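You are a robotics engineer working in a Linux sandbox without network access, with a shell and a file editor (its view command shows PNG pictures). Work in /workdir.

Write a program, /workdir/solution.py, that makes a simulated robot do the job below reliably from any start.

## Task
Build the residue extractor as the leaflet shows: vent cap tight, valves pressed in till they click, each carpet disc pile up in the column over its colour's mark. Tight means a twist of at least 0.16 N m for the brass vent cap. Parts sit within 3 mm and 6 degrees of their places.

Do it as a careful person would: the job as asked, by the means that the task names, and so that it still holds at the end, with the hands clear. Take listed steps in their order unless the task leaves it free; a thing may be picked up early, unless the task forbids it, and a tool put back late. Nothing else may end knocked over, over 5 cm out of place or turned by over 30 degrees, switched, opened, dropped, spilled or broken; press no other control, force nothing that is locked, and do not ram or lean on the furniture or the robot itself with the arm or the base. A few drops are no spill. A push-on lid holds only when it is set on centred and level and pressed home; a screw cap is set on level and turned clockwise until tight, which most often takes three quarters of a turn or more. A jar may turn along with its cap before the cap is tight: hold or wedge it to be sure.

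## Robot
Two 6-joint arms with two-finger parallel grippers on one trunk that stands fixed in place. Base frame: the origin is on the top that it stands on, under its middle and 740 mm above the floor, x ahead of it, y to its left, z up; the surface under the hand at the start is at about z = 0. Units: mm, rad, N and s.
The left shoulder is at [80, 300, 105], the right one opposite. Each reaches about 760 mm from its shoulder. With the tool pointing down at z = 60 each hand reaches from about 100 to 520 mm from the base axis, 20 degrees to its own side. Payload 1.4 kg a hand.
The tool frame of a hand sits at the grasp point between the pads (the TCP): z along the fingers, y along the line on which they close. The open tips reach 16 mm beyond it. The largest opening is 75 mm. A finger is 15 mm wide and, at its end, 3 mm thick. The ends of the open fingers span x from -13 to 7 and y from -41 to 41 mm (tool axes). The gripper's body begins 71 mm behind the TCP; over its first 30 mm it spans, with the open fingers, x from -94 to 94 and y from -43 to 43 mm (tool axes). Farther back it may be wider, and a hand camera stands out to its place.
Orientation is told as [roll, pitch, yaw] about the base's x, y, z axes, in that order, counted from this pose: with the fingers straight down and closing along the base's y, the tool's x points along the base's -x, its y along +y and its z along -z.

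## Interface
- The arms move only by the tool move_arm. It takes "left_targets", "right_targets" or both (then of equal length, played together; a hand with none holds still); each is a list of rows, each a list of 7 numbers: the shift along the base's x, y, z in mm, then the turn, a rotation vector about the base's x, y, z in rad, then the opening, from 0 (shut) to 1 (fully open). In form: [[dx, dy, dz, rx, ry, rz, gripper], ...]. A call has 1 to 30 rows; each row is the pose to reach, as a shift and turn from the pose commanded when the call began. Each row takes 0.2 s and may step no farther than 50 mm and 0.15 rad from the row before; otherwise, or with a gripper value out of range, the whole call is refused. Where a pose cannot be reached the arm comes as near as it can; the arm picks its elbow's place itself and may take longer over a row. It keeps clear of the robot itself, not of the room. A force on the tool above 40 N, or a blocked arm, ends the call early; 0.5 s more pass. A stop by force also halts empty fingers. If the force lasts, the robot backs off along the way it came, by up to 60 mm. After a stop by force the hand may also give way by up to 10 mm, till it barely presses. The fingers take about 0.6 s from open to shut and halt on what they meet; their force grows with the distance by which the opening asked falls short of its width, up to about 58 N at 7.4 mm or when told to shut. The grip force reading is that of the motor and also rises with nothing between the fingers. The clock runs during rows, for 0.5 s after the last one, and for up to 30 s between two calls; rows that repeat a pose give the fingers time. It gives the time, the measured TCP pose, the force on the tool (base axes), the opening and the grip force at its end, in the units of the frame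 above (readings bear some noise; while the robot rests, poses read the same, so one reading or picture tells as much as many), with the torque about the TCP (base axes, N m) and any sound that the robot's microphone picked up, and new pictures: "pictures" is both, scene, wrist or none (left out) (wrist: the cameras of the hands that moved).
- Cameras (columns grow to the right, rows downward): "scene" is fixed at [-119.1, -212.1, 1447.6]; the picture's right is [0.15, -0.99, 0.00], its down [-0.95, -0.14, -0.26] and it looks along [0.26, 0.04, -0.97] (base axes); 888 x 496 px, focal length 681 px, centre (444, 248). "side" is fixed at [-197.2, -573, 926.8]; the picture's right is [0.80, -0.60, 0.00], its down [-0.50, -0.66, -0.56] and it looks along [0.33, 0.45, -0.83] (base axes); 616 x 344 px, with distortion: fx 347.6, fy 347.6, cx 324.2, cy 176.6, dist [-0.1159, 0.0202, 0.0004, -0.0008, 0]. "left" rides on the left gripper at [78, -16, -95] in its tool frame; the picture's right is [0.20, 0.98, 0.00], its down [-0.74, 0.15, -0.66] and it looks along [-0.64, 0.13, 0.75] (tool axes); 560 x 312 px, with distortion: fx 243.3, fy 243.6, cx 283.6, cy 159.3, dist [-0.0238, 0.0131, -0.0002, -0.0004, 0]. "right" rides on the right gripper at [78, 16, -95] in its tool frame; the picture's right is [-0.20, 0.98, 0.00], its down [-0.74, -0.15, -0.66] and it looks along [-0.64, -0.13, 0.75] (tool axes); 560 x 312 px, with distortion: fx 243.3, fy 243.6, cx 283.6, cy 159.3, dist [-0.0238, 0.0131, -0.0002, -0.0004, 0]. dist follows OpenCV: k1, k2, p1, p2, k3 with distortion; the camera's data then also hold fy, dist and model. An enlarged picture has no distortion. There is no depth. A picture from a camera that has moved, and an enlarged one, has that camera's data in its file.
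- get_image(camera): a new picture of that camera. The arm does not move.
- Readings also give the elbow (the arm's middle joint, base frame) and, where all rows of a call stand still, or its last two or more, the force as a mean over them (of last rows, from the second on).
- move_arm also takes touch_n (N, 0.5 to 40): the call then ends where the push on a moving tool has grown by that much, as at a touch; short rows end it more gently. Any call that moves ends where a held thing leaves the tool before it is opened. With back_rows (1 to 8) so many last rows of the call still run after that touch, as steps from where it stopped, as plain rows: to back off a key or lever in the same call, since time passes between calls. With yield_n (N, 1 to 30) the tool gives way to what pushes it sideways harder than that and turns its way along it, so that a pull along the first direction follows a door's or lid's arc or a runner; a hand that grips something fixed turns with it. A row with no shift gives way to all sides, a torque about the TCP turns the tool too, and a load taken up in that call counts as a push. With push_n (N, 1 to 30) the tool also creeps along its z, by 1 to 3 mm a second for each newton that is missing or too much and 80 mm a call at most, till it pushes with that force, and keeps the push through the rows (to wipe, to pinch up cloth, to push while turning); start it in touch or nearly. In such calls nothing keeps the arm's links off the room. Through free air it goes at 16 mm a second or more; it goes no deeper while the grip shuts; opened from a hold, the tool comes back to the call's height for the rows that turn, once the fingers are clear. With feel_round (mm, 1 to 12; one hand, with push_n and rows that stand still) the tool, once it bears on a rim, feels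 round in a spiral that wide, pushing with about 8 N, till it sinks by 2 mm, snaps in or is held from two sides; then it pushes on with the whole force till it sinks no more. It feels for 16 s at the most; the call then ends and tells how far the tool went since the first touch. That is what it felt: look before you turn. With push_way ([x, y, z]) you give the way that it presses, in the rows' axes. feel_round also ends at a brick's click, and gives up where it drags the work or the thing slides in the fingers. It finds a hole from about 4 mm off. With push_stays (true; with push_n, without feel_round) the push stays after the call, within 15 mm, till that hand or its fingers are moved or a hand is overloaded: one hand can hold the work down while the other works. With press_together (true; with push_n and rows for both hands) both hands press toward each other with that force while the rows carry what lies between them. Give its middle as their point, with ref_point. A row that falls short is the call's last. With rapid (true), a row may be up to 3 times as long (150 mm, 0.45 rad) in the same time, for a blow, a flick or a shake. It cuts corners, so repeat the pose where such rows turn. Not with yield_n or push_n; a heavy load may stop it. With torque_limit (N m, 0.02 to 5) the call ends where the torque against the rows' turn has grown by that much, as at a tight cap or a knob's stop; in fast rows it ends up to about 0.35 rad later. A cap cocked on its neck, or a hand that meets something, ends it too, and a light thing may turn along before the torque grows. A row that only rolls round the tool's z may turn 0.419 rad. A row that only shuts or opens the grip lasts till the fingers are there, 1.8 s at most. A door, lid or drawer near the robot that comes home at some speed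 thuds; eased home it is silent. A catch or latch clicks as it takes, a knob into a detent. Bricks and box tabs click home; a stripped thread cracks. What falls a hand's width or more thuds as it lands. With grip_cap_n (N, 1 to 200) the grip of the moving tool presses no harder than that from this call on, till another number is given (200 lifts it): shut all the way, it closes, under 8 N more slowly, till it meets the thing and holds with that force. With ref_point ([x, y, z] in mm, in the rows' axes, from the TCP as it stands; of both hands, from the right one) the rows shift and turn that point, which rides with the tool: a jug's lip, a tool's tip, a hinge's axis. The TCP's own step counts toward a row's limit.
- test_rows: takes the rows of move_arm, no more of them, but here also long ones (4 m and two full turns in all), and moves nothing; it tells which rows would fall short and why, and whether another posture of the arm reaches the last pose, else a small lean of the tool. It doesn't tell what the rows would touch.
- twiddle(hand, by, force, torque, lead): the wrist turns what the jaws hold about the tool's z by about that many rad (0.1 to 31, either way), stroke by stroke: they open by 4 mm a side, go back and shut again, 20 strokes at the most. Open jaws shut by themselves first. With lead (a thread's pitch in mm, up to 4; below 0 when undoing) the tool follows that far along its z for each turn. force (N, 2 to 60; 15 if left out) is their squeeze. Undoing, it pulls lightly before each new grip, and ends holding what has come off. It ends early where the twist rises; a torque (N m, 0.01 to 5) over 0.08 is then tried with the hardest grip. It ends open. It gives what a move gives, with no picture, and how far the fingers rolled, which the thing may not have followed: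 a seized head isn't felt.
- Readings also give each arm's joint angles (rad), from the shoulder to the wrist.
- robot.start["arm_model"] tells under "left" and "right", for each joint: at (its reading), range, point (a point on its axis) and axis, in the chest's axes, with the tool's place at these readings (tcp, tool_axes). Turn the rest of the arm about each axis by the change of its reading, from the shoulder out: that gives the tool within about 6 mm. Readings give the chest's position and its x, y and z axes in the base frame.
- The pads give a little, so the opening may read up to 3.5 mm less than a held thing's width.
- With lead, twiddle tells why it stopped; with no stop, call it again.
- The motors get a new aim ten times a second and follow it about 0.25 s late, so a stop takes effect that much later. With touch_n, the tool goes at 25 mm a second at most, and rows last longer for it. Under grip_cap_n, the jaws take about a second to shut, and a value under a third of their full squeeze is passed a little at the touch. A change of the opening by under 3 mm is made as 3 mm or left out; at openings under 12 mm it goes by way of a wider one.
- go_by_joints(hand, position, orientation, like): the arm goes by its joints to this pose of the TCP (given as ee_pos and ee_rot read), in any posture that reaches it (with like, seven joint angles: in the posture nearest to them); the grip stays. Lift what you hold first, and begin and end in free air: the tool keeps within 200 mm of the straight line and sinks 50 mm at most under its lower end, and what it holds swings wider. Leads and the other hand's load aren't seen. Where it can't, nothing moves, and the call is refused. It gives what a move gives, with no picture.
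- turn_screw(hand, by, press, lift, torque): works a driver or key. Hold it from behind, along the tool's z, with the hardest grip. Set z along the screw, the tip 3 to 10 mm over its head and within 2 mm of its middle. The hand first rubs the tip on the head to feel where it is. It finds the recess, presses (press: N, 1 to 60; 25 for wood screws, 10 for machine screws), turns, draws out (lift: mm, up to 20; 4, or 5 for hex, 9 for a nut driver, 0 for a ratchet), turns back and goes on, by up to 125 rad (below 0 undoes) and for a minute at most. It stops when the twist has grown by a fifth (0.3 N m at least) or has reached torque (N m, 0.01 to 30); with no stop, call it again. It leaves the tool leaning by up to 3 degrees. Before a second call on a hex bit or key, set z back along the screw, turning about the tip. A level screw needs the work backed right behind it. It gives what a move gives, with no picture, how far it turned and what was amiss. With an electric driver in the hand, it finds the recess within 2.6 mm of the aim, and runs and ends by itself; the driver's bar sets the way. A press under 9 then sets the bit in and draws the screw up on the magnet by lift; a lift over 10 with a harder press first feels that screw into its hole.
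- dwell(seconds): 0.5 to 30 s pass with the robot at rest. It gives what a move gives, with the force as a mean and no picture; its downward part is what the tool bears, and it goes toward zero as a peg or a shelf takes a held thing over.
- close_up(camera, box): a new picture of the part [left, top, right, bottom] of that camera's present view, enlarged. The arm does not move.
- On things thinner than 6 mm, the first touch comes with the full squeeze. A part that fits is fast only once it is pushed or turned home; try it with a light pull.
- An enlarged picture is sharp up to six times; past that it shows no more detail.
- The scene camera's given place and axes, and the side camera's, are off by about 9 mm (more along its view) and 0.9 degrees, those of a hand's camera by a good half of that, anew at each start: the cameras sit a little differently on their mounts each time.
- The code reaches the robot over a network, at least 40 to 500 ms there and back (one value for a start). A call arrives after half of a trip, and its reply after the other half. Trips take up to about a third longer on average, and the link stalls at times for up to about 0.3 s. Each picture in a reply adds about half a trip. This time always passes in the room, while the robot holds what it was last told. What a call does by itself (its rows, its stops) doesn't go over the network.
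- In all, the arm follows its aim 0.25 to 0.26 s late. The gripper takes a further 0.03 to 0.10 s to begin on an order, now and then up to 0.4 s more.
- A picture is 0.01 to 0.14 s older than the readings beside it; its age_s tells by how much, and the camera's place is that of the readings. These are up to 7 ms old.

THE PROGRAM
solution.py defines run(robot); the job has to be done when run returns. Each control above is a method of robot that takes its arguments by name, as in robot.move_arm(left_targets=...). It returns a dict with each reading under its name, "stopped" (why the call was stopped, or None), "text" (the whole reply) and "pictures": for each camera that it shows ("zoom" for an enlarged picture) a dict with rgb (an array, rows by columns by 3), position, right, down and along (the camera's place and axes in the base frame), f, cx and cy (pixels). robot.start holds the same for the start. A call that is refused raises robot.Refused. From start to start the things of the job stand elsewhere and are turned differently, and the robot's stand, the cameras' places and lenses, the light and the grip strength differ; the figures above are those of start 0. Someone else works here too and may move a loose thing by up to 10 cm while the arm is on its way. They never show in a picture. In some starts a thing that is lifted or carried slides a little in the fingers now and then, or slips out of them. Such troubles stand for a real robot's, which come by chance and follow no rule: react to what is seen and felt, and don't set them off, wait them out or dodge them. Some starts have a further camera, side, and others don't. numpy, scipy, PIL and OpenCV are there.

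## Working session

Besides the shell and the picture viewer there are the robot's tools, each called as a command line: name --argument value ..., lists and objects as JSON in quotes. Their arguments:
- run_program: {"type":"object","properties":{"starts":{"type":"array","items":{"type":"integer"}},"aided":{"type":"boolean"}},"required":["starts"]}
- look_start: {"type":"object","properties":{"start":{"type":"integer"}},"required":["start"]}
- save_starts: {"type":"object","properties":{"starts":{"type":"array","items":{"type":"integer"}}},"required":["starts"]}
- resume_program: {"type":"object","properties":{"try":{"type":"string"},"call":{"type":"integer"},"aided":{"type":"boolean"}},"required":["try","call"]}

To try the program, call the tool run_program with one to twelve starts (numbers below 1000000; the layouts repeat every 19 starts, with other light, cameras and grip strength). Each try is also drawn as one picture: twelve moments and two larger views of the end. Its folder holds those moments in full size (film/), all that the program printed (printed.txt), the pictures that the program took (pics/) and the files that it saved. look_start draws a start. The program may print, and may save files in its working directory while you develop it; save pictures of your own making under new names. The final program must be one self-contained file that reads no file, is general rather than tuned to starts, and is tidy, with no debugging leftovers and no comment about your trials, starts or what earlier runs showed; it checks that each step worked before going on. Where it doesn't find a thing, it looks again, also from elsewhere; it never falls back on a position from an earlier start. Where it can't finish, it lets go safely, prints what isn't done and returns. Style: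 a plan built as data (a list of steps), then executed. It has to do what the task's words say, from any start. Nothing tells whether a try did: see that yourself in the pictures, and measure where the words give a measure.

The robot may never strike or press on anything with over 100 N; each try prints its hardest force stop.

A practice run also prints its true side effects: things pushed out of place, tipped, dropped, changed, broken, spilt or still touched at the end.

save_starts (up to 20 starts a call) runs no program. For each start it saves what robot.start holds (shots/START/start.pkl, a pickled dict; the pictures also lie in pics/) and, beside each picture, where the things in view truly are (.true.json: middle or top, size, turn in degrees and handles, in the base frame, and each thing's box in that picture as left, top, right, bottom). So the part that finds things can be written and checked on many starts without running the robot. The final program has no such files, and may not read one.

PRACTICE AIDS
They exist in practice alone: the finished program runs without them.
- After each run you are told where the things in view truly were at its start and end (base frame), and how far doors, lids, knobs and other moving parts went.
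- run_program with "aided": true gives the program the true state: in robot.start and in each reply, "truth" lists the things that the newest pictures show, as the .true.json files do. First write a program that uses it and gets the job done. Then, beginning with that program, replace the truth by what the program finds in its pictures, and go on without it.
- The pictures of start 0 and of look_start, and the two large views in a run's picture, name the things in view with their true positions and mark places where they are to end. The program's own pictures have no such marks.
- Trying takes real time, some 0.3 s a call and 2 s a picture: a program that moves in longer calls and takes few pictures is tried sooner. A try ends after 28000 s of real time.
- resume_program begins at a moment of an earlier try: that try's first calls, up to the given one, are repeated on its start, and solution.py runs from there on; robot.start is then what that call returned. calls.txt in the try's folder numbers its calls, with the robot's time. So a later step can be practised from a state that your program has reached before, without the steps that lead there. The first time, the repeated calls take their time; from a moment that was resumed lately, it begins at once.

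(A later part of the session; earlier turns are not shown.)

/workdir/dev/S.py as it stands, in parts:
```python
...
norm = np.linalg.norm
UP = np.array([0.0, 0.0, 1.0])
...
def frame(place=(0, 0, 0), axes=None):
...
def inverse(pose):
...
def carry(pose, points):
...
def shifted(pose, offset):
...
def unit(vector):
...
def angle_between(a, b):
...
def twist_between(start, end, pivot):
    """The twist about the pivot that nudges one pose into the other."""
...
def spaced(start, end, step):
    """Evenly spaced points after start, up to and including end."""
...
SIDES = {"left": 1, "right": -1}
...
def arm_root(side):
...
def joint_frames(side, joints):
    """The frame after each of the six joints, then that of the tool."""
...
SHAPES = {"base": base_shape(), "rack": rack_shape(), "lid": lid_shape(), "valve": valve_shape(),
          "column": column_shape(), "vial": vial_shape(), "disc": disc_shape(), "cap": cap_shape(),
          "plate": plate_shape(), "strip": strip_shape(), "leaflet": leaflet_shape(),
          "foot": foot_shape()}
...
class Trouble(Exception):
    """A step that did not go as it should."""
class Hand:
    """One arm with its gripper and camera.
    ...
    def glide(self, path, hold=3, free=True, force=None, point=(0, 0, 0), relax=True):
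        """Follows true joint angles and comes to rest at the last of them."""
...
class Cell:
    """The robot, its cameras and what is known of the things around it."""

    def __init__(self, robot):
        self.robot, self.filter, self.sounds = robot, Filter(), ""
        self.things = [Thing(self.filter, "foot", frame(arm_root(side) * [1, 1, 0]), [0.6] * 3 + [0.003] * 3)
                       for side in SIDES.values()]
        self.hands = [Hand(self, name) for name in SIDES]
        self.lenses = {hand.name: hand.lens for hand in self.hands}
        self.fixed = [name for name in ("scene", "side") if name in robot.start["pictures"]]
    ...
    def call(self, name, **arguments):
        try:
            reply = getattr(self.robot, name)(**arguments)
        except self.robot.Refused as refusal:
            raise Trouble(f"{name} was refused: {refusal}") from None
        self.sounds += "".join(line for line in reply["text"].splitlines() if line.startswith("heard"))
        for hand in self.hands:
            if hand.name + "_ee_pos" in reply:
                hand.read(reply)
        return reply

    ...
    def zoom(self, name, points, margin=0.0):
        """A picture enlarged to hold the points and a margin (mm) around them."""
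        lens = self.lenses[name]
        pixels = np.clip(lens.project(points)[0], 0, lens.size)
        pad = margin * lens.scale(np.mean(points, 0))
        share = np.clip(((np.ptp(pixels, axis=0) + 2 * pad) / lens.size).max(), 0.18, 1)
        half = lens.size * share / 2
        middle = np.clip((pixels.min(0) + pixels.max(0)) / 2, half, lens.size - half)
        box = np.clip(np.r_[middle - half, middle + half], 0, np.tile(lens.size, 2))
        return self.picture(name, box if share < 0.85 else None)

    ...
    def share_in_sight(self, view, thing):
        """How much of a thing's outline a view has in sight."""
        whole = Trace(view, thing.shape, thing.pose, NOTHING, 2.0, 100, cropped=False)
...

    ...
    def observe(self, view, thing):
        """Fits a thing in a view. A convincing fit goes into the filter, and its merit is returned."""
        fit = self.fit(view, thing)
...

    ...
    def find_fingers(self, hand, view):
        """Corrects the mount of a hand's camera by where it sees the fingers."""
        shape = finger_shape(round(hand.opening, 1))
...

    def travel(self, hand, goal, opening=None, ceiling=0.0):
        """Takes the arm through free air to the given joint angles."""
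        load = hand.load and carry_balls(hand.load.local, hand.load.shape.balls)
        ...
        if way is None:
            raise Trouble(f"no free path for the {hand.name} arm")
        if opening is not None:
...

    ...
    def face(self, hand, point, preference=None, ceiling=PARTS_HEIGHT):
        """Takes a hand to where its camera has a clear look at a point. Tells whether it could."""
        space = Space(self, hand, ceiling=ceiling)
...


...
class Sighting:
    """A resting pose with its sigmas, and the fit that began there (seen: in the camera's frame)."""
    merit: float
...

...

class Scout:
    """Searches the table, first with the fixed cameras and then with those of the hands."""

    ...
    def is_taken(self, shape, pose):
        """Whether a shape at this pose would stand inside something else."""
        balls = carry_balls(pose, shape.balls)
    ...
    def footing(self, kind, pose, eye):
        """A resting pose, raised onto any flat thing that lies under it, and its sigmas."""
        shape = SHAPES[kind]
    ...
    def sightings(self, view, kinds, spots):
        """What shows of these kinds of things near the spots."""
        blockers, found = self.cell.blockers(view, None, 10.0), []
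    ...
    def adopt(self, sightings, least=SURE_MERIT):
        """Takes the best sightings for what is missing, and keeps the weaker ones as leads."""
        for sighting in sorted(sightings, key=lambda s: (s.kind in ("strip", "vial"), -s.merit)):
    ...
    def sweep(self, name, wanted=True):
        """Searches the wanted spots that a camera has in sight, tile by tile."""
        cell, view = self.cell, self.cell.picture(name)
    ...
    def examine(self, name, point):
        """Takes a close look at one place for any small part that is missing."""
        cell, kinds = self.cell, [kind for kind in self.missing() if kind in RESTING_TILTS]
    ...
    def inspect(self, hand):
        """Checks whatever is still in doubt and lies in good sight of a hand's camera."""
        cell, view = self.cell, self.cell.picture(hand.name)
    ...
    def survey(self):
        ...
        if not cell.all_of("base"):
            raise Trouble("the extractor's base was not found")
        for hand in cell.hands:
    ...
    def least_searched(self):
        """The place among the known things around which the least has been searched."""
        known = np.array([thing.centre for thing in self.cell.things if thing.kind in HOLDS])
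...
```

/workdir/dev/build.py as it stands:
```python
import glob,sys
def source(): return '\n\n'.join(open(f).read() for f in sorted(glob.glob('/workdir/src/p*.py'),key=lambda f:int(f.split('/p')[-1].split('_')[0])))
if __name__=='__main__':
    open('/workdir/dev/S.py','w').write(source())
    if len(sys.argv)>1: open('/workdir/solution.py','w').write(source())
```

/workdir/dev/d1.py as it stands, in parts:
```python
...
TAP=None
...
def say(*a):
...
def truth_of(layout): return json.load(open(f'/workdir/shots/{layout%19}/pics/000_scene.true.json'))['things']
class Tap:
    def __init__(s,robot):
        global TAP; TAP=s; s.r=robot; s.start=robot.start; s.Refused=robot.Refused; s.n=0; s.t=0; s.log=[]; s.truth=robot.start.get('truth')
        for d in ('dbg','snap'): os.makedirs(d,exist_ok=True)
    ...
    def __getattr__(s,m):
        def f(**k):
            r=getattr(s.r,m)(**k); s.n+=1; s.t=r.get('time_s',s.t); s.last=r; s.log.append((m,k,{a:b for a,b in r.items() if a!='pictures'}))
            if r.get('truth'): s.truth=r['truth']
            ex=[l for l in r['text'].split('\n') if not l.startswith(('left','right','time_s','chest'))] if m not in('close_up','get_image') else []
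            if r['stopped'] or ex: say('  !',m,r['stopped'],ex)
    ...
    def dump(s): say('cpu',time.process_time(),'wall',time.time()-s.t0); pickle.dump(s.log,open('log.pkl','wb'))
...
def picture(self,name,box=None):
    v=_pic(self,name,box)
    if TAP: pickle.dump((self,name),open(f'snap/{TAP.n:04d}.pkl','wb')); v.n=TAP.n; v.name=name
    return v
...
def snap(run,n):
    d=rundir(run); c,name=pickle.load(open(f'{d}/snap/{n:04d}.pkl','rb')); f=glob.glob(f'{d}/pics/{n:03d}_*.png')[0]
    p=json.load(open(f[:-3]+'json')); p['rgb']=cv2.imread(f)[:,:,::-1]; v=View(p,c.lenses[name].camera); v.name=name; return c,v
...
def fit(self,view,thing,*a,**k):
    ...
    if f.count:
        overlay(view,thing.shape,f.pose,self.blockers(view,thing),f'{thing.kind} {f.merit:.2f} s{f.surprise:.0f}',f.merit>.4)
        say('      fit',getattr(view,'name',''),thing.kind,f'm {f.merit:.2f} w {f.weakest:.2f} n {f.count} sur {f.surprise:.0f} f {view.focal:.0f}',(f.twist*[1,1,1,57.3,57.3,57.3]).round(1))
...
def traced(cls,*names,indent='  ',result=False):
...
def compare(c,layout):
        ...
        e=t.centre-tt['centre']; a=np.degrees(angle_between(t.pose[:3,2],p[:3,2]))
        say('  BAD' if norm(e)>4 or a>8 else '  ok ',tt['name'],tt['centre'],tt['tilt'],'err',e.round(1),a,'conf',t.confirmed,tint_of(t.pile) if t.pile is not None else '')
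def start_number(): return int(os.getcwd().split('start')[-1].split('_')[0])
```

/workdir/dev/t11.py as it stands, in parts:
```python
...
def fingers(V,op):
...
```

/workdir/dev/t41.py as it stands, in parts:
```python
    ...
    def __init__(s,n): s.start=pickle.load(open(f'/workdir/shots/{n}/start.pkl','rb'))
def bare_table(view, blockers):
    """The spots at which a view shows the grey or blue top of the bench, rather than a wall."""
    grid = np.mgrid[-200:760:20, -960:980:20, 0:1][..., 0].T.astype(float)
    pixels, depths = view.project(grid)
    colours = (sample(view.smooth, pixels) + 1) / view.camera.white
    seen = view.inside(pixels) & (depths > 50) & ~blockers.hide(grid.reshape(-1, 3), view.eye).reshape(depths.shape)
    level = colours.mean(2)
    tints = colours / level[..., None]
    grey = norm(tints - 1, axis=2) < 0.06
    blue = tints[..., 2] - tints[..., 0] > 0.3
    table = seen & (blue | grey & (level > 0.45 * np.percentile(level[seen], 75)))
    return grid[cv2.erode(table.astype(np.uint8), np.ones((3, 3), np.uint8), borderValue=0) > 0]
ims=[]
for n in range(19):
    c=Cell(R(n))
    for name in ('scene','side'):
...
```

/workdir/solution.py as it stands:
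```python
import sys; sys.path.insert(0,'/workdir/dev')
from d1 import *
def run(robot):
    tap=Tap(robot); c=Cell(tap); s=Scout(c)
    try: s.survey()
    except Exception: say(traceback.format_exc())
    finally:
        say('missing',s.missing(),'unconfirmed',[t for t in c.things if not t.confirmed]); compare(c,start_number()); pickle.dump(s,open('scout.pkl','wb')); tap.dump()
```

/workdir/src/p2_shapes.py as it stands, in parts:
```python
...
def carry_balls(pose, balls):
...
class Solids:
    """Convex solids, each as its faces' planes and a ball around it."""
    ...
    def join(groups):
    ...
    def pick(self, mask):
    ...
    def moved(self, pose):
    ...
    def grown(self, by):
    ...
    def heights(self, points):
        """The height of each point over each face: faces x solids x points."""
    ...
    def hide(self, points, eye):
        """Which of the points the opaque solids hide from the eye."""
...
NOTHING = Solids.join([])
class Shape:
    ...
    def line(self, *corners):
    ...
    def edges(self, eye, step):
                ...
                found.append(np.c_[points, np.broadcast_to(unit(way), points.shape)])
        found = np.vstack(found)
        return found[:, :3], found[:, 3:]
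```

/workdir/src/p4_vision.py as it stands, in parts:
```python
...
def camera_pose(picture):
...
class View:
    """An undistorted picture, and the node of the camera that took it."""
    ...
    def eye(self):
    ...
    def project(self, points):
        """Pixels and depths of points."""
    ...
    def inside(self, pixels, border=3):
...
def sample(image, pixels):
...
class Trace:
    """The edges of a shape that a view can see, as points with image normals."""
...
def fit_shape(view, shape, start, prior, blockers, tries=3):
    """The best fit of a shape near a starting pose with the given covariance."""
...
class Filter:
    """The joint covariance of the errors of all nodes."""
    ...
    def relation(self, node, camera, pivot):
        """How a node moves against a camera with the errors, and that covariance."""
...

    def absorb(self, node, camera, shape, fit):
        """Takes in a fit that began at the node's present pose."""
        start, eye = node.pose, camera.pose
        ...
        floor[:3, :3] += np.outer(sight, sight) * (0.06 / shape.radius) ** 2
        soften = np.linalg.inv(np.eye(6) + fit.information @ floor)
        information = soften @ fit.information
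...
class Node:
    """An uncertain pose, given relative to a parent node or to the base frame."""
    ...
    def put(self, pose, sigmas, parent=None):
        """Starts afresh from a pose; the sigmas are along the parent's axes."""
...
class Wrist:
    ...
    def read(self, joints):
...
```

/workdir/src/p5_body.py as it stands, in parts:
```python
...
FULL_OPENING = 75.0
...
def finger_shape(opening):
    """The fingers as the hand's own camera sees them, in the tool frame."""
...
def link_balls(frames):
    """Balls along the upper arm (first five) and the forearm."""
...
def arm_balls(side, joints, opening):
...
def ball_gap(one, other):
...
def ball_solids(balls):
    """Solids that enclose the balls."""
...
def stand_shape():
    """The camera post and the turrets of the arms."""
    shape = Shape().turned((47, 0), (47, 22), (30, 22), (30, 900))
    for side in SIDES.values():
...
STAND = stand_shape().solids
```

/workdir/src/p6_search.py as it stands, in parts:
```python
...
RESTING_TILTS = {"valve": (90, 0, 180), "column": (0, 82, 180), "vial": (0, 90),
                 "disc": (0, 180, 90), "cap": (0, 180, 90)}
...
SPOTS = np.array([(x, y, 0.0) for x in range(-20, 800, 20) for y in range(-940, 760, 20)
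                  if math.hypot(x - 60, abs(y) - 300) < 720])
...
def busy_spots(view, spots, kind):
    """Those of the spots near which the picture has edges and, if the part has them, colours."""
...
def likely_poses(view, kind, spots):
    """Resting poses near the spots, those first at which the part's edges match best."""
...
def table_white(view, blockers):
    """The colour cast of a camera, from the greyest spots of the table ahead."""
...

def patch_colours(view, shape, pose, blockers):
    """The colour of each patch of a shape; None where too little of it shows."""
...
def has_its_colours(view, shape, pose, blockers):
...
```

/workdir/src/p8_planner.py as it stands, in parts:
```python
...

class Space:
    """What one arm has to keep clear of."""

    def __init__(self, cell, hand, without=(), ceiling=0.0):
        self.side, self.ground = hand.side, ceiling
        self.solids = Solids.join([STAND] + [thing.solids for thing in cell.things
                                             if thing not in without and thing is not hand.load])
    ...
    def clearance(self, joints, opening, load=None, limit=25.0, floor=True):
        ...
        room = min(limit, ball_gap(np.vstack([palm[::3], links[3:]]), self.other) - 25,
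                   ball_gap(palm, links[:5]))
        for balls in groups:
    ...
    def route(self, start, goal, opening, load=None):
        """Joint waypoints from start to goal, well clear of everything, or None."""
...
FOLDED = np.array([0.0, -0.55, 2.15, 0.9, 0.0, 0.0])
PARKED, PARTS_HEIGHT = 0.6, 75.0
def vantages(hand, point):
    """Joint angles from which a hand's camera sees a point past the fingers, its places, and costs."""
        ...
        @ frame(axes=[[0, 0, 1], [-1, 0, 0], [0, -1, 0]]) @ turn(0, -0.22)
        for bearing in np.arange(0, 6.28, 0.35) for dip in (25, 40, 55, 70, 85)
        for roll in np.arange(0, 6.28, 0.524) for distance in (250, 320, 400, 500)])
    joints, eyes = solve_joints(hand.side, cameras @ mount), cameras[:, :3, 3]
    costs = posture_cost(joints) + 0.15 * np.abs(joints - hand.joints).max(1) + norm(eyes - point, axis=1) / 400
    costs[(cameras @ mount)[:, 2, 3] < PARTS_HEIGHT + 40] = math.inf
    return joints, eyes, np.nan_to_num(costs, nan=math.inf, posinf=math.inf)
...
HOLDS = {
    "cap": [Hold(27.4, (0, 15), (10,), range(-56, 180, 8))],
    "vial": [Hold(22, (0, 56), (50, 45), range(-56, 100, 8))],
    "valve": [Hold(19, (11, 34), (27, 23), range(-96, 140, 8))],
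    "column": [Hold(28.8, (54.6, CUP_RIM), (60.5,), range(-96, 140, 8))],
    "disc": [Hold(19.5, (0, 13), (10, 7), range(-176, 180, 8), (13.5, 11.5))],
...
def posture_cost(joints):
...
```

View /workdir/v/a.png

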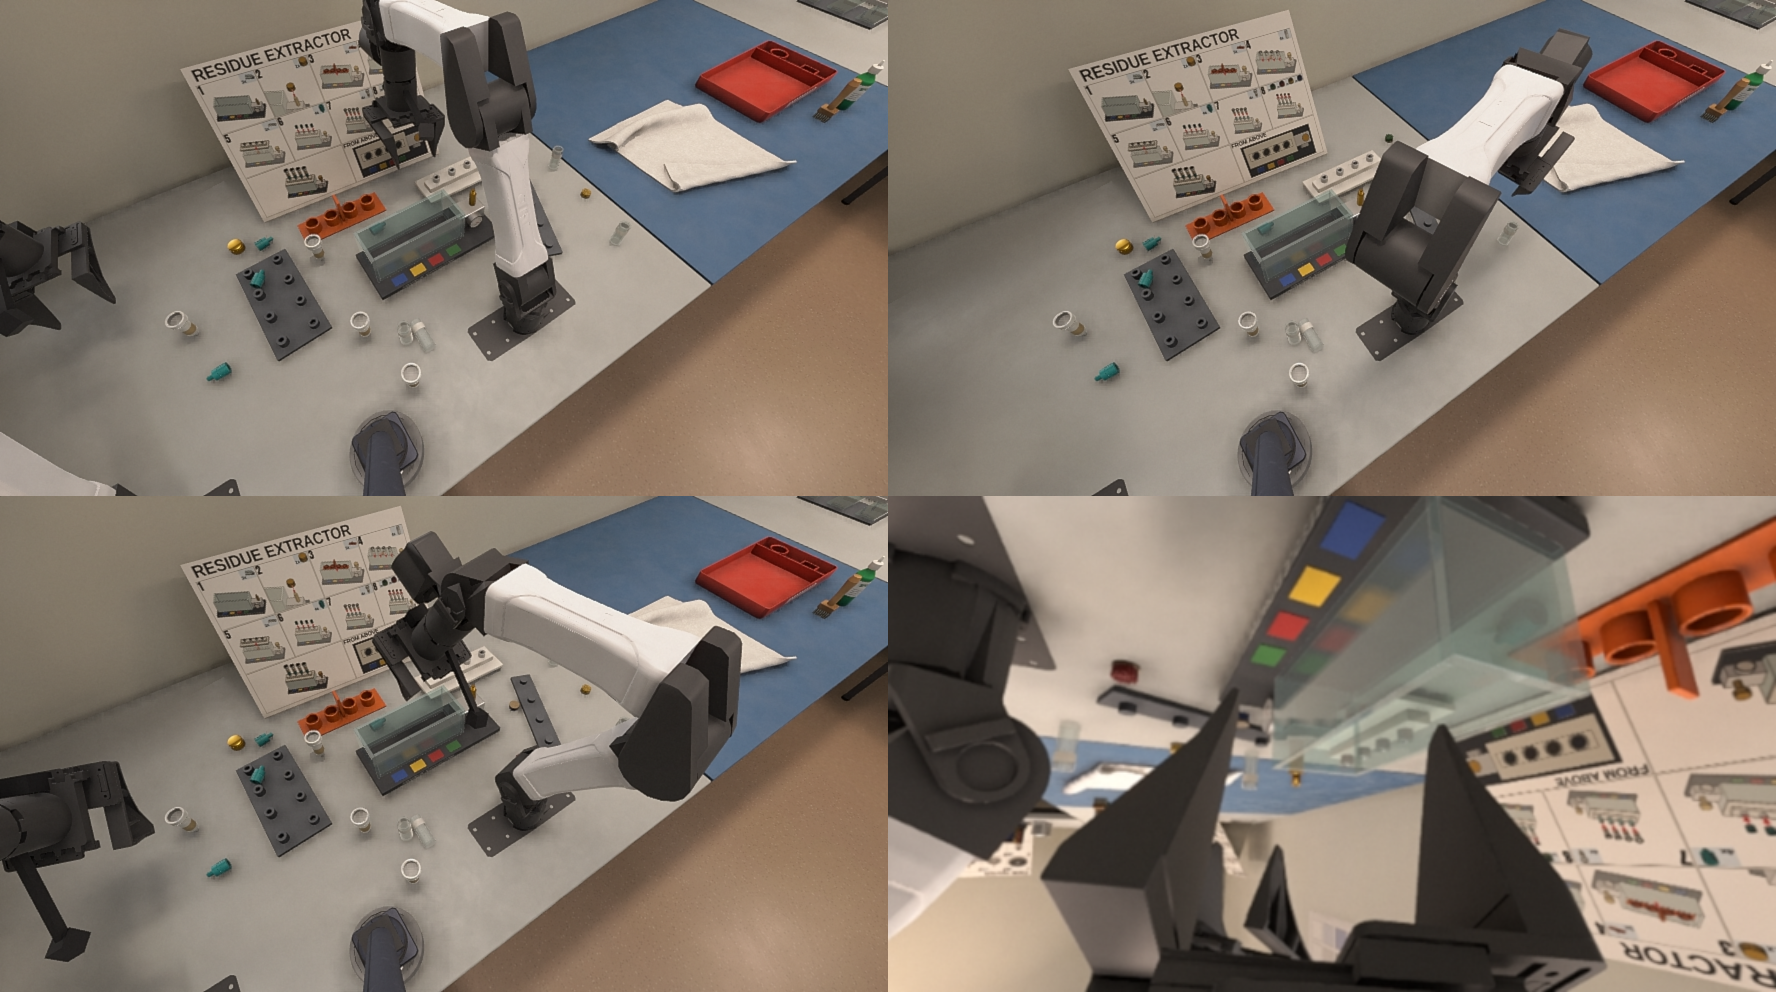

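```bash
cd /workdir/src; python - <<'E'
import re
def sub(f,a,b,n=1):
    s=open(f).read(); assert s.count(a)>=1,(f,a); open(f,'w').write(s.replace(a,b,n))
sub('p2_shapes.py','''        found = np.vstack(found)
        return found[:, :3], found[:, 3:]
''','''        found = np.vstack(found)
        return found[:, :3], found[:, 3:]


class Group:
    """Several things taken as one rigid shape, in the frame of the first."""

    radius = 200.0

    def __init__(self, things):
        self.members = [(thing.shape, inverse(things[0].pose) @ thing.pose) for thing in things]
        self.solids = Solids.join([shape.solids.moved(pose) for shape, pose in self.members])
        self.middle = np.mean([carry(pose, shape.middle) for shape, pose in self.members], axis=0)

    def edges(self, eye, step):
        found = [(pose, *shape.edges(carry(inverse(pose), eye), step)) for shape, pose in self.members]
        return (np.vstack([carry(pose, points) for pose, points, _ in found]),
                np.vstack([ways @ pose[:3, :3].T for pose, _, ways in found]))
''')
sub('p4_vision.py','''    def absorb(self, node, camera, shape, fit):
        """Takes in a fit that began at the node's present pose."""''','''    def absorb(self, node, camera, shape, fit, slack=1.0):
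        """Takes in a fit that began at the node's present pose; with slack it counts for less."""''')
sub('p4_vision.py','fit.information @ floor)','fit.information @ floor * slack ** 2)')
sub('p5_body.py','(30, 22), (30, 900))','(30, 22), (30, 350), (30, 500), (30, 900))')
sub('p6_search.py','''def patch_colours(''','''def bare_table(view, blockers):
    """The spots at which a view shows the grey or blue top of the bench, rather than a wall."""
    grid = np.mgrid[-200:780:20, -960:980:20, 0:1][..., 0].T.astype(float)
    pixels, depths = view.project(grid)
    colours = (sample(view.smooth, pixels) + 1) / view.camera.white
    seen = view.inside(pixels) & (depths > 50)
    seen[seen] = ~blockers.hide(grid[seen], view.eye)
    level = colours.mean(2)
    tints = colours / level[..., None]
    grey = (norm(tints - 1, axis=2) < 0.06) & (level > 0.45 * np.percentile(np.r_[level[seen], 0], 75))
    table = seen & (grey | (tints[..., 2] - tints[..., 0] > 0.3))
    return grid[cv2.erode(table.astype(np.uint8), np.ones((3, 3), np.uint8), borderValue=0) > 0]


def patch_colours(''')
sub('p8_planner.py','''class Space:
    """What one arm has to keep clear of."""

    def __init__(self, cell, hand, without=(), ceiling=0.0):
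        self.side, self.ground = hand.side, ceiling
''','''class Room:
    """A convex outline on the table, within which there is known to be no wall."""

    def __init__(self):
        self.corners, self.walls = np.zeros((0, 2)), None

    def widen(self, places, radius=0.0):
        ways = np.array([(math.cos(angle), math.sin(angle)) for angle in np.arange(16) * np.pi / 8])
        rims = np.asarray(places)[:, None, :2] + np.reshape(radius, (-1, 1, 1)) * ways
        hull = ConvexHull(np.vstack([self.corners, *rims]))
        self.corners, self.walls = hull.points[hull.vertices], hull.equations

    def clearance(self, balls):
        return 25.0 - (balls[:, :2] @ self.walls[:, :2].T + self.walls[:, 2] + balls[:, 3:]).max()


class Space:
    """What one arm has to keep clear of."""

    def __init__(self, cell, hand, without=(), ceiling=0.0):
        self.side, self.ground, self.room = hand.side, ceiling, cell.room
''')
sub('p8_planner.py','''                   ball_gap(palm, links[:5]))''','''                   ball_gap(palm, links[:5]), self.room.clearance(np.vstack(groups)))''')
sub('p8_planner.py','for dip in (25, 40, 55, 70, 85)','for dip in (35, 48, 61, 74, 87)')
sub('p8_planner.py','''    costs = posture_cost(joints) + 0.15 * np.abs(joints - hand.joints).max(1) + norm(eyes - point, axis=1) / 400
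''','''    sights = eyes - point
    costs = posture_cost(joints) + 0.15 * np.abs(joints - hand.joints).max(1) + norm(sights, axis=1) / 400
    costs += 4 * np.maximum(0, 0.86 - sights[:, 2] / norm(sights, axis=1))
''')
E
cat > p9_cell.py <<'E'
# -------------------------------------------------------------- the work cell

LEAST_MERIT = {"vial": 0.33, "base": 0.36, "plate": 0.36}


class Thing(Node):
    """A part or a fixture on the table, and the directions from which it has been seen."""

    def __init__(self, estimator, kind, pose, sigmas):
        self.kind, self.sights, self.misses, self.pile = kind, [], 0, None
        super().__init__(estimator, pose, sigmas, None, self.shape.middle)

    @property
    def shape(self):
        return SHAPES[self.kind]

    @property
    def solids(self):
        return self.shape.solids.moved(self.pose)

    @property
    def points(self):
        return carry(self.pose, self.shape.balls[:, :3])

    @property
    def small(self):
        return self.kind in RESTING_TILTS

    @property
    def confirmed(self):
        """Whether it has been seen from two sides, once from near by."""
        return any(angle_between(a, b) > 0.3 and min(norm(a), norm(b)) < 560
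                   for a, b in itertools.combinations(self.sights, 2))


class Cell:
    """The robot, its cameras and what is known of the things around it."""

    def __init__(self, robot):
        self.robot, self.filter, self.room, self.sounds = robot, Filter(), Room(), ""
        self.things = [Thing(self.filter, "foot", frame(arm_root(side) * [1, 1, 0]), [0.6] * 3 + [0.003] * 3)
                       for side in SIDES.values()]
        self.hands = [Hand(self, name) for name in SIDES]
        self.lenses = {hand.name: hand.lens for hand in self.hands}
        self.fixed = [name for name in ("scene", "side") if name in robot.start["pictures"]]
        for name in self.fixed:
            picture = robot.start["pictures"][name]
            self.lenses[name] = View(picture, Node(self.filter, camera_pose(picture), [7, 7, 10] + [0.012] * 3))
        for lens in self.lenses.values():
            lens.camera.white = table_white(lens, self.blockers(lens))
        for hand in self.hands:
            balls = np.vstack([arm_balls(hand.side, hand.joints, hand.opening), np.r_[arm_root(hand.side), 200]])
            self.room.widen(balls, balls[:, 3])

    def other(self, hand):
        return self.hands[1 - self.hands.index(hand)]

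    def all_of(self, *kinds):
        return [thing for thing in self.things if thing.kind in kinds]

    def call(self, name, **arguments):
        try:
            reply = getattr(self.robot, name)(**arguments)
        except self.robot.Refused as refusal:
            raise Trouble(f"{name} was refused: {refusal}") from None
        self.sounds += "".join(line for line in reply["text"].splitlines() if line.startswith("heard"))
        for hand in self.hands:
            if hand.name + "_ee_pos" in reply:
                hand.read(reply)
        return reply

    def picture(self, name, box=None):
        if box is None:
            return View(self.call("get_image", camera=name)["pictures"][name], self.lenses[name].camera)
        reply = self.call("close_up", camera=name, box=[float(edge) for edge in box])
        return View(reply["pictures"]["zoom"], self.lenses[name].camera)

    def zoom(self, name, points, margin=0.0):
        """A picture enlarged to hold the points and a margin (mm) around them."""
        lens = self.lenses[name]
        pixels = np.clip(lens.project(points)[0], 0, lens.size)
        pad = margin * lens.scale(np.mean(points, 0))
        share = np.clip(((np.ptp(pixels, axis=0) + 2 * pad) / lens.size).max(), 0.18, 1)
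        half = lens.size * share / 2
        middle = np.clip((pixels.min(0) + pixels.max(0)) / 2, half, lens.size - half)
        box = np.clip(np.r_[middle - half, middle + half], 0, np.tile(lens.size, 2))
        return self.picture(name, box if share < 0.85 else None)

    def blockers(self, view, but=(), slack=0.0):
        """The solids that may stand between a camera and some things."""
        groups = [STAND.pick(STAND.heights(view.eye[None]).max(0)[:, 0] > 100).grown(slack / 2)]
        groups += [thing.solids.grown(0.3) for thing in self.things if thing not in but]
        for hand in self.hands:
            if hand.camera is view.camera:
                opening = round(max(hand.opening, hand.load_width), 1)
                groups.append(finger_shape(opening).solids.moved(hand.pose).grown(0.7))
                groups.append(ball_solids(link_balls(joint_frames(hand.side, hand.joints))[:8]))
            else:
                groups.append(ball_solids(arm_balls(hand.side, hand.joints, hand.opening)).grown(slack))
        return Solids.join(groups)

    def share_in_sight(self, view, thing):
        """How much of a thing's outline a view has in sight."""
        whole = Trace(view, thing.shape, thing.pose, NOTHING, 2.0, 100, cropped=False)
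        seen = view.inside(whole.pixels) & ~self.blockers(view, [thing]).hide(whole.points, view.eye)
        return seen.sum() / max(len(whole), 20)

    def fit(self, view, thing):
        prior = self.filter.relation(thing, view.camera, thing.centre)[1]
        return fit_shape(view, thing.shape, thing.pose, prior, self.blockers(view, [thing]))

    def observe(self, view, thing, least=0.0):
        """Fits a thing in a view. A convincing fit goes into the filter, and its merit is returned."""
        fit = self.fit(view, thing)
        if fit.merit < max(least, LEAST_MERIT.get(thing.kind, 0.4)) or fit.count < 25 or fit.surprise > 45:
            return 0.0
        self.filter.absorb(thing, view.camera, thing.shape, fit)
        thing.sights = thing.sights[-12:] + [view.eye - thing.centre]
        return fit.merit

    def take_bearings(self, view):
        """Corrects a camera by the large things in its view: all at once, then the clearest first."""
        shares = {thing: self.share_in_sight(view, thing) for thing in self.things if not thing.small}
        order = sorted((thing for thing in shares if shares[thing] > 0.3),
                       key=lambda thing: (thing.kind in ("foot", "strip", "leaflet"), -shares[thing]))
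        if len(order) > 1:
            group, anchor = Group(order), order[0]
            prior = self.filter.relation(anchor, view.camera, carry(anchor.pose, group.middle))[1]
            if np.trace(prior[:3, :3]) > 16:
                fit = fit_shape(view, group, anchor.pose, prior, self.blockers(view, order), 5)
                if fit.merit > 0.25 and fit.count > 50:
                    self.filter.absorb(anchor, view.camera, group, fit, 12.0)
        return [thing for thing in order if self.observe(view, thing)]

    def find_fingers(self, hand, view):
        """Corrects the mount of a hand's camera by where it sees the fingers."""
        shape = finger_shape(round(hand.opening, 1))
        prior = self.filter.relation(hand.wrist, hand.camera, carry(hand.pose, shape.middle))[1]
        fit = fit_shape(view, shape, hand.pose, prior, NOTHING)
        if fit.support > 0.6:
            self.filter.absorb(hand.wrist, hand.camera, shape, fit)

    def travel(self, hand, goal, opening=None, ceiling=0.0):
        """Takes the arm through free air to the given joint angles."""
        load = hand.load and carry_balls(hand.load.local, hand.load.shape.balls)
        width = hand.opening if hand.load else max(hand.opening, opening or 0)
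        way = Space(self, hand, ceiling=ceiling).route(hand.joints, goal, width, load)
        if way is None:
            raise Trouble(f"no free path for the {hand.name} arm")
        if opening is not None:
            hand.grip = opening
        path = [hand.joints]
        for joints in way:
            path += list(spaced(path[-1], joints, 0.11))
            path.insert(-1, joints + 0.25 * (path[-2] - joints))
        hand.glide(path[1:] or [goal])

    def parking(self, hand, swivel=PARKED):
        """The folded posture that is turned outward as far as asked, or as the walls allow."""
        for angle in np.arange(swivel, -0.6, -0.1):
            joints = np.r_[hand.side * angle, FOLDED[1:]]
            if self.room.clearance(arm_balls(hand.side, joints, FULL_OPENING)) > 25:
                break
        return joints

    def park(self, hand, swivel=PARKED):
        goal = self.parking(hand, swivel)
        if np.abs(hand.joints - goal).max() > 0.11:
            self.travel(hand, goal, ceiling=PARTS_HEIGHT)

    def face(self, hand, point, preference=None, ceiling=PARTS_HEIGHT):
        """Takes a hand to where its camera has a clear look at a point. Tells whether it could."""
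        space, other = Space(self, hand, ceiling=ceiling), self.other(hand)
        screens = Solids.join([space.solids, ball_solids(arm_balls(other.side, other.joints, other.opening))])
        joints, eyes, costs = vantages(hand, point)
        costs = costs + (preference(joints, eyes) if preference else 0)
        tried = 0
        for index in np.argsort(costs)[:400]:
            target = point + unit(eyes[index] - point) * 35
            if (tried < 3 and costs[index] < math.inf and not screens.hide(target[None], eyes[index])[0]
                    and space.clearance(joints[index], FULL_OPENING) > 20):
                tried += 1
                if space.route(hand.joints, joints[index], FULL_OPENING):
                    self.travel(hand, joints[index], FULL_OPENING, ceiling)
                    return True
        return False
E
cat > p10_scout.py <<'E'
# ----------------------------------------------------------- finding the things

STOCK = {"base": 1, "leaflet": 1, "rack": 1, "lid": 1, "plate": 1, "strip": 1,
         "cap": 1, "valve": 4, "column": 4, "disc": 4, "vial": 4}
SURE_MERIT = 0.48


@dataclass
class Sighting:
    """A resting pose with its sigmas, and the fit that began there (seen: in the camera's frame)."""
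    merit: float
    kind: str
    start: np.ndarray
    sigmas: list
    camera: Node
    seen: np.ndarray
    fit: Fit

    @property
    def pose(self):
        return self.camera.pose @ self.seen


class Scout:
    """Searches the table, first with the fixed cameras and then with those of the hands."""

    def __init__(self, cell):
        self.cell, self.leads, self.lost, self.looks = cell, [], [], np.zeros(len(SPOTS))

    def missing(self, small=None):
        return [kind for kind, count in STOCK.items()
                if len(self.cell.all_of(kind)) < count and small in (None, kind in RESTING_TILTS)]

    def is_taken(self, shape, pose):
        """Whether a shape at this pose would stand inside something else."""
        balls = carry_balls(pose, shape.balls)
        balls[:, :3] = (balls[:, :3] + carry(pose, shape.middle)) / 2
        return Solids.join([STAND] + [thing.solids for thing in self.cell.things]).clearance(balls) < -1.5

    def footing(self, kind, pose, eye):
        """A resting pose, raised onto any flat thing that lies under it, and its sigmas."""
        shape = SHAPES[kind]
        if kind not in RESTING_TILTS:
            return pose, [5, 5, 0.15, 0.002, 0.002, 0.05]
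        centre = carry(pose, shape.middle)
        flats = Solids.join([thing.solids for thing in self.cell.all_of("plate", "strip", "foot")])
        probe = np.array([[*centre[:2], 1.0, 0]])
        if flats.clearance(probe + [0, 0, 3, 0]) < 0:
            pose = shifted(pose, (eye - centre) * 7.5 / (eye - centre)[2])
        if flats.clearance(probe) < (14 if abs(pose[2, 2]) > 0.9 else shape.radius):
            return pose, [4, 4, 3.5, 0.22, 0.22, 0.15]
        return pose, [4, 4, 0.25, 0.015, 0.015, 0.1]

    def sightings(self, view, kinds, spots):
        """What shows of these kinds of things near the spots."""
        blockers, found = self.cell.blockers(view, slack=10.0), []
        pixels, depths = view.project(spots + UP * 15)
        spots = spots[view.inside(pixels, -10) & (depths > 50) & (depths < view.focal / 0.3)]
        clear = spots[~blockers.hide(spots + UP * 24, view.eye)]
        for kind in kinds if len(clear) else ():
            shape, tried = SHAPES[kind], []
            near = busy_spots(view, clear, kind) if kind in RESTING_TILTS else spots
            for pose in likely_poses(view, kind, near) if len(near) else ():
                pose, sigmas = self.footing(kind, pose, view.eye)
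                if (len(tried) >= 12 or any(np.abs(carry(pose - past, np.eye(3) * 20)).max() < 4 for past in tried)
                        or self.is_taken(shape, pose) or not has_its_colours(view, shape, pose, blockers)):
                    continue
                tried.append(pose)
                prior = np.diag(np.square(np.add(sigmas, [0, 0, 0.04 * shape.radius, 0.01, 0.01, 0])))
                fit = fit_shape(view, shape, pose, prior, blockers, 1)
                whole = Trace(view, shape, fit.pose, NOTHING, cropped=False)
                merit = fit.merit * min(1.0, 0.3 + fit.count / max(len(whole), 40))
                if merit > 0.33 and has_its_colours(view, shape, fit.pose, blockers):
                    seen = inverse(view.camera.pose) @ fit.pose
                    found.append(Sighting(merit, kind, pose, sigmas, view.camera, seen, fit))
        return found

    def adopt(self, sightings, least=SURE_MERIT):
        """Takes the best sightings for what is missing, and keeps the weaker ones as leads."""
        cell, adopted = self.cell, []
        for sighting in sorted(sightings, key=lambda s: (s.kind in ("strip", "vial"), -s.merit)):
            kind, shape = sighting.kind, SHAPES[sighting.kind]
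            if self.is_taken(shape, sighting.pose):
                continue
            if sighting.merit < least or kind not in self.missing():
                self.leads.append((sighting.merit, kind, carry(sighting.pose, shape.middle)))
                continue
            sigmas = [30, 30, *sighting.sigmas[2:]]
            thing = next((thing for thing in self.lost if thing.kind == kind), None)
            if thing:
                self.lost.remove(thing)
                thing.put(sighting.start, sigmas)
            else:
                thing = Thing(cell.filter, kind, sighting.start, sigmas)
            fit = replace(sighting.fit, twist=twist_between(thing.pose, sighting.pose, thing.centre))
            cell.filter.absorb(thing, sighting.camera, shape, fit)
            thing.sights = [sighting.camera.pose[:3, 3] - thing.centre]
            cell.things.append(thing)
            adopted.append(thing)
        return adopted

    def forget(self, thing):
        """Gives up where a thing was thought to be; the search for it begins there."""
        self.cell.things.remove(thing)
        self.lost.append(thing)
        thing.misses, thing.pile = 0, None

    def overview(self, view):
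        """Looks for the large things in a view, and for how far the bare table goes."""
        cell = self.cell
        cell.take_bearings(view)
        self.adopt(self.sightings(view, self.missing(small=False), SPOTS), 0.42)
        if np.trace(cell.filter.relation(cell.things[0], view.camera, view.eye)[1][3:, 3:]) < 0.025 ** 2:
            cell.room.widen(bare_table(view, cell.blockers(view, slack=15.0)))

    def sweep(self, name, wanted=True):
        """Searches the wanted spots that a camera has in sight, tile by tile."""
        cell, view = self.cell, self.cell.picture(name)
        self.overview(view)
        kinds, found = self.missing(small=True), []
        pixels, depths = view.project(SPOTS + UP * 20)
        todo = np.flatnonzero(wanted & view.inside(pixels, 8) & (depths > 60) & (depths < view.focal / 0.3))
        todo = todo[~cell.blockers(view, slack=20.0).hide(SPOTS[todo] + UP * 24, view.eye)]
        while kinds and len(todo):
            first = todo[np.argmin(pixels[todo] @ [0.3, 1])]
            scale = view.focal / depths[first]
            tile = view.size / np.clip(1.5 / scale, 1, 5)
            margin = min(36 * scale, tile[1] / 4)
            band = todo[np.abs(pixels[todo, 1] - pixels[first, 1] - tile[1] / 2 + margin) <= tile[1] / 2 - margin + 1]
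            corner = np.array([max(pixels[band, 0].min(), pixels[first, 0] - tile[0] + 2 * margin), pixels[first, 1]])
            corner = np.clip(corner - margin, 0, view.size - tile)
            inner = (np.clip(np.abs(pixels[todo] - corner - tile / 2) - tile / 2 + margin - 1, 0, None) == 0)
            inner |= np.abs(pixels[todo] - view.size / 2) > view.size / 2 - margin
            done = (inner & (np.abs(pixels[todo] - corner - tile / 2) < tile / 2)).all(1) | (todo == first)
            found += self.sightings(cell.picture(name, np.r_[corner, corner + tile]), kinds, SPOTS[todo[done]])
            self.looks[todo[done]] += 1
            todo = todo[~done]
        self.adopt(found)

    def confirm(self, name, thing):
        """Checks a thing in an enlarged picture; one that isn't there is forgotten."""
        cell = self.cell
        view = cell.zoom(name, thing.points, 14)
        seen = cell.observe(view, thing, 0.42 if thing.small else 0.0)
        if seen and (not thing.small or has_its_colours(view, thing.shape, thing.pose, cell.blockers(view, [thing]))):
            self.note_pile(view, thing)
            return
        thing.misses += 1
        if thing.small or thing.misses > 1:
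            self.forget(thing)
            self.examine(name, thing.centre)

    def examine(self, name, point, reach=35.0):
        """Takes a close look at one place for any small part that is missing."""
        view = self.cell.zoom(name, np.array([point * [1, 1, 0], point * [1, 1, 0] + UP * 50]), reach)
        spots = SPOTS[norm(SPOTS[:, :2] - point[:2], axis=1) < reach]
        for thing in self.adopt(self.sightings(view, self.missing(small=True), spots), 0.42):
            self.note_pile(view, thing)
        self.leads = [lead for lead in self.leads if norm(lead[2][:2] - point[:2]) > 25]

    def note_pile(self, view, thing):
        if thing.kind == "disc":
            top, flank, _ = patch_colours(view, thing.shape, thing.pose, self.cell.blockers(view, [thing]))
            thing.pile = next((pile for pile in (top, thing.pile, flank) if pile is not None), None)

    def inspect(self, hand):
        """Checks whatever is still in doubt and lies in good sight of a hand's camera."""
        cell, view = self.cell, self.cell.picture(hand.name)
        cell.find_fingers(hand, view)
        if not cell.take_bearings(view):
            return
        for thing in sorted(cell.things, key=lambda thing: norm(thing.centre - view.eye)):
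            sight = view.eye - thing.centre
            news = all(angle_between(sight, past) > 0.3 or norm(past) > 560 for past in thing.sights)
            if (news and not thing.confirmed and thing.kind != "foot" and norm(sight) < min(520, 1.8 * sight[2])
                    and cell.share_in_sight(view, thing) > 0.85):
                self.confirm(hand.name, thing)

    def visit(self, point, sights=()):
        """Brings the nearer hand that can see a point from a new side to it, and returns that hand."""
        def preference(joints, eyes):
            ways = (eyes - point) / norm(eyes - point, axis=1, keepdims=True)
            return sum(3.0 * (ways @ unit(sight) > 0.92) for sight in sights)

        for hand in sorted(self.cell.hands, key=lambda hand: norm(arm_root(hand.side) - point)):
            self.cell.park(self.cell.other(hand))
            if self.cell.face(hand, point, preference):
                self.inspect(hand)
                return hand
        return None

    def survey(self):
        """Finds all the things, and calibrates the arms and cameras by looking at them."""
        cell = self.cell
        for name in cell.fixed:
            self.overview(cell.lenses[name])
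        for swivels in ((0.9, 1.3), (-0.3, -0.25)):
            if self.missing():
                for hand, swivel in zip(cell.hands, swivels):
                    cell.park(hand, swivel)
                self.sweep("scene", self.looks == 0)
        for hand, swivel in itertools.product(cell.hands, (0, -0.7, 0.3)):
            if {"base", "leaflet"} & set(self.missing()):
                cell.park(cell.other(hand))
                cell.travel(hand, np.array([hand.side * swivel, -0.55, 1.75, 1.45, 0, 0]), ceiling=PARTS_HEIGHT)
                self.overview(cell.picture(hand.name))
        if "base" in self.missing():
            raise Trouble("the extractor's base was not found")
        middle = cell.all_of("base")[0].centre
        for hand in cell.hands:
            cell.park(cell.other(hand))
            for roll in (0.0, -0.9, 0.9):
                if cell.face(hand, middle, lambda joints, eyes: np.abs(joints[:, 5] - roll)):
                    self.inspect(hand)
            cell.find_fingers(hand, cell.zoom(hand.name, carry(hand.pose, [[0, 45, 15], [0, -45, 15], [0, 0, -20]])))
        self.complete()

    def complete(self, visits=20):
        """Goes on looking till every part is found and confirmed."""
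        cell, visited = self.cell, []
        for _ in range(visits):
            wanted = set(self.missing()) & {"base", *HOLDS}
            places = [(thing.centre, thing.sights) for thing in cell.all_of(*HOLDS) if not thing.confirmed]
            places += [(point, ()) for _, kind, point in sorted(self.leads, key=lambda lead: -lead[0])
                       if kind in wanted][:1]
            places = [place for place in places if sum(norm(place[0] - past) < 30 for past in visited) < 2]
            if not places and not wanted:
                return
            point, sights = places[0] if places else (self.least_searched(), ())
            visited.append(point)
            hand = self.visit(point, sights)
            for _, kind, lead in self.leads if hand else ():
                if kind in self.missing(small=True) and norm(lead - point) < 60:
                    self.examine(hand.name, lead)
                    break
            if hand and set(self.missing()) & {"base", *HOLDS}:
                self.sweep(hand.name, norm(SPOTS - point, axis=1) < 260)
            self.leads = [lead for lead in self.leads if norm(lead[2] - point) > 30]
            self.looks[norm(SPOTS - point, axis=1) < 100] += 1

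    def least_searched(self):
        """The place among the known things around which the least has been searched."""
        known = np.array([thing.centre for thing in self.cell.things if thing.kind in HOLDS])
        apart = norm(SPOTS[:, None, :2] - known[:, :2], axis=2).min(1)
        free = Solids.join([STAND] + [thing.solids for thing in self.cell.all_of("base", "leaflet")])
        worth = 0.15 ** self.looks * np.exp(-(apart / 170) ** 2) * (free.heights(SPOTS + UP * 5).max(0).min(0) > 5)
        near = norm(SPOTS[::3, None] - SPOTS, axis=2) < 70
        return SPOTS[::3][np.argmax(worth[::3] * (near @ worth))] + UP * 15
E
cd ../dev; python - <<'E'
s=open('d1.py').read()
s=s.replace("self.blockers(view,thing)","self.blockers(view,[thing])")
s=s.replace("if TAP: pickle.dump((self,name),open(f'snap/{TAP.n:04d}.pkl','wb')); v.n=TAP.n; v.name=name","if TAP: TAP.k+=1; pickle.dump((self,name,TAP.k),open(f'snap/{TAP.n:04d}.pkl','wb')); v.n=TAP.n; v.name=name")
s=s.replace("s.n=0; s.t=0;","s.n=0; s.k=0; s.t=0;")
s=s.replace("c,name=pickle.load(open(f'{d}/snap/{n:04d}.pkl','rb')); f=glob.glob(f'{d}/pics/{n:03d}_*.png')[0]","c,name,k=pickle.load(open(f'{d}/snap/{n:04d}.pkl','rb')); f=sorted((f for f in glob.glob(f'{d}/pics/*.png') if '/000_' not in f),key=lambda f:int(f.split('/')[-1].split('_')[0]))[k-1]")
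s=s.replace("'time_s','chest'))","'time_s','chest','head pan'))")
s=s.replace("if TAP: TAP.k+=1;","if TAP:\n        if not hasattr(TAP,'keep'): cv2.imwrite(f'dbg/{TAP.n:04d}.jpg',v.image[:,:,::-1])\n        TAP.k+=1;")
s+='''
_ab=S.Filter.absorb
def absorb(self,node,camera,shape,fit,slack=1.):
    if slack>1: say('      group',len(shape.members),f'm {fit.merit:.2f} n {fit.count} sur {fit.surprise:.0f}',(fit.twist*[1,1,1,57.3,57.3,57.3]).round(1))
    return _ab(self,node,camera,shape,fit,slack)
S.Filter.absorb=absorb
traced(S.Scout,'forget')
'''
s=s.replace("say('  BAD' if norm(e)>4 or a>8 else '  ok ',","e[2]+=4*(k=='lid'); say('  BAD' if norm(e)>6 or a>8 else '  ok ',")
open('d1.py','w').write(s)
E
python build.py; cat > t42.py <<'E'
from d1 import *
import sys
class R:
    Refused=Exception
    def __init__(s,n): s.start=pickle.load(open(f'/workdir/shots/{n}/start.pkl','rb'))
import d1
for n in range(19):
    t=time.time(); c=Cell(R(n)); s=Scout(c); sy=d1.say; d1.say=lambda *a:0
    for name in c.fixed: s.overview(c.lenses[name])
    d1.say=sy
    e=[min([norm((x.centre-tt['centre'])[:2]) for x in c.all_of(tt['name'].split()[-1])],default=-1) for tt in truth_of(n) if tt['name'].split()[-1] in('rack','lid')]
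    say(n,s.missing(False),e,'park',[c.parking(h,1.3)[0] for h in c.hands],c.things[2:],time.time()-t)
E
python t42.py
```

```text
0 [lid] [2.36 -1] park [1.30 -1.30] [leaflet@[602,-68,130] rack@[437,-7,31] plate@[321,159,10] base@[279,-140,43] strip@[293,-431,7]] 8.03
1 [] [1.99 3.82] park [1.30 -1.30] [leaflet@[583,-169,130] base@[278,-89,43] lid@[423,-109,17] rack@[411,116,31] plate@[309,210,10] strip@[289,-383,7]] 10.16
2 [base] [1.55 4.57] park [0.50 -1.30] [leaflet@[595,-333,130] lid@[239,-542,17] plate@[311,-40,10] strip@[294,-632,7] rack@[411,-239,31]] 11.22
3 [lid] [0.88 -1] park [1.30 -1.30] [rack@[379,-32,31] leaflet@[578,-149,130] base@[278,-141,43] plate@[311,160,10] strip@[291,-433,7]] 10.24
4 [strip] [1.24 6.98] park [0.90 -1.30] [leaflet@[603,-261,130] lid@[451,-457,17] plate@[309,-38,10] base@[279,-339,43] rack@[391,-234,31]] 9.30
5 [lid strip] [2.16 -1] park [1.30 -1.30] [base@[279,-38,43] rack@[416,61,31] leaflet@[594,-44,130] plate@[309,263,10]] 7.36
6 [] [0.88 4.52] park [1.30 -1.30] [leaflet@[579,-166,130] plate@[234,145,10] lid@[439,-206,17] base@[278,-89,43] rack@[441,32,31] strip@[284,-385,7]] 10.80
7 [rack] [-1 26.56] park [1.30 -1.30] [plate@[329,268,10] base@[296,-35,43] strip@[330,242,7] leaflet@[613,0,130] lid@[447,-146,17]] 16.63
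8 [strip] [1.60 9.63] park [1.30 -1.30] [rack@[438,-25,31] leaflet@[571,-158,130] base@[278,-140,43] plate@[311,160,10] lid@[442,-262,16]] 11.49
9 [] [5.24 9.48] park [1.00 -1.30] [leaflet@[594,-122,130] lid@[458,-241,17] plate@[308,157,10] rack@[432,-20,31] base@[275,-144,43] strip@[314,130,7]] 10.43
10 [base] [1.90 2.28] park [1.30 -1.30] [leaflet@[584,-194,130] rack@[444,-124,31] lid@[401,-395,17] plate@[325,49,10] strip@[227,-469,7]] 8.57
11 [] [1.07 7.06] park [0.70 -1.30] [leaflet@[591,-413,130] lid@[448,-477,17] plate@[283,-30,10] rack@[424,-260,31] base@[279,-340,43] strip@[302,-633,7]] 9.52
12 [] [1.49 4.87] park [1.30 -1.30] [leaflet@[577,-48,130] lid@[397,-193,17] base@[279,-91,43] rack@[431,20,31] plate@[311,210,10] strip@[287,-385,7]] 8.33
13 [strip] [3.88 6.78] park [1.30 -1.30] [leaflet@[586,33,130] lid@[421,-193,17] base@[280,-89,43] rack@[438,18,31] plate@[312,213,10]] 8.43
14 [] [3.47 12.96] park [0.80 -1.30] [plate@[308,-37,10] rack@[442,-221,31] leaflet@[577,-326,130] base@[280,-338,43] strip@[254,-652,7] lid@[439,-435,17]] 8.54
15 [] [5.34 5.84] park [1.30 -1.30] [leaflet@[604,-122,130] plate@[313,165,10] lid@[453,-226,17] rack@[413,4,31] base@[280,-135,43] strip@[214,-421,7]] 9.55
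16 [] [1.52 4.13] park [1.30 -1.30] [leaflet@[590,-218,130] lid@[438,-350,17] base@[279,-241,43] rack@[442,-121,31] plate@[311,61,10] strip@[291,-535,7]] 9.89
17 [base] [1.67 7.85] park [-0.00 -1.20] [leaflet@[668,-32,130] lid@[645,-199,17] rack@[458,-62,31] plate@[230,-18,10] strip@[672,-413,7]] 10.84
18 [] [2.13 7.48] park [1.30 -1.30] [leaflet@[597,-148,130] rack@[432,-19,31] base@[278,-139,43] plate@[310,162,10] strip@[294,-430,7] lid@[424,-233,17]] 6.60
```

```bash
cd /workdir/src; python - <<'E'
def sub(f,a,b,n=1):
    s=open(f).read(); assert s.count(a)>=1,(f,a); open(f,'w').write(s.replace(a,b,n))
sub('p10_scout.py','            if self.is_taken(shape, sighting.pose):\n','            if self.is_taken(shape, sighting.pose) or self.is_taken(shape, sighting.start):\n')
E
cd ../dev; python build.py
```

```text
(no output)
```

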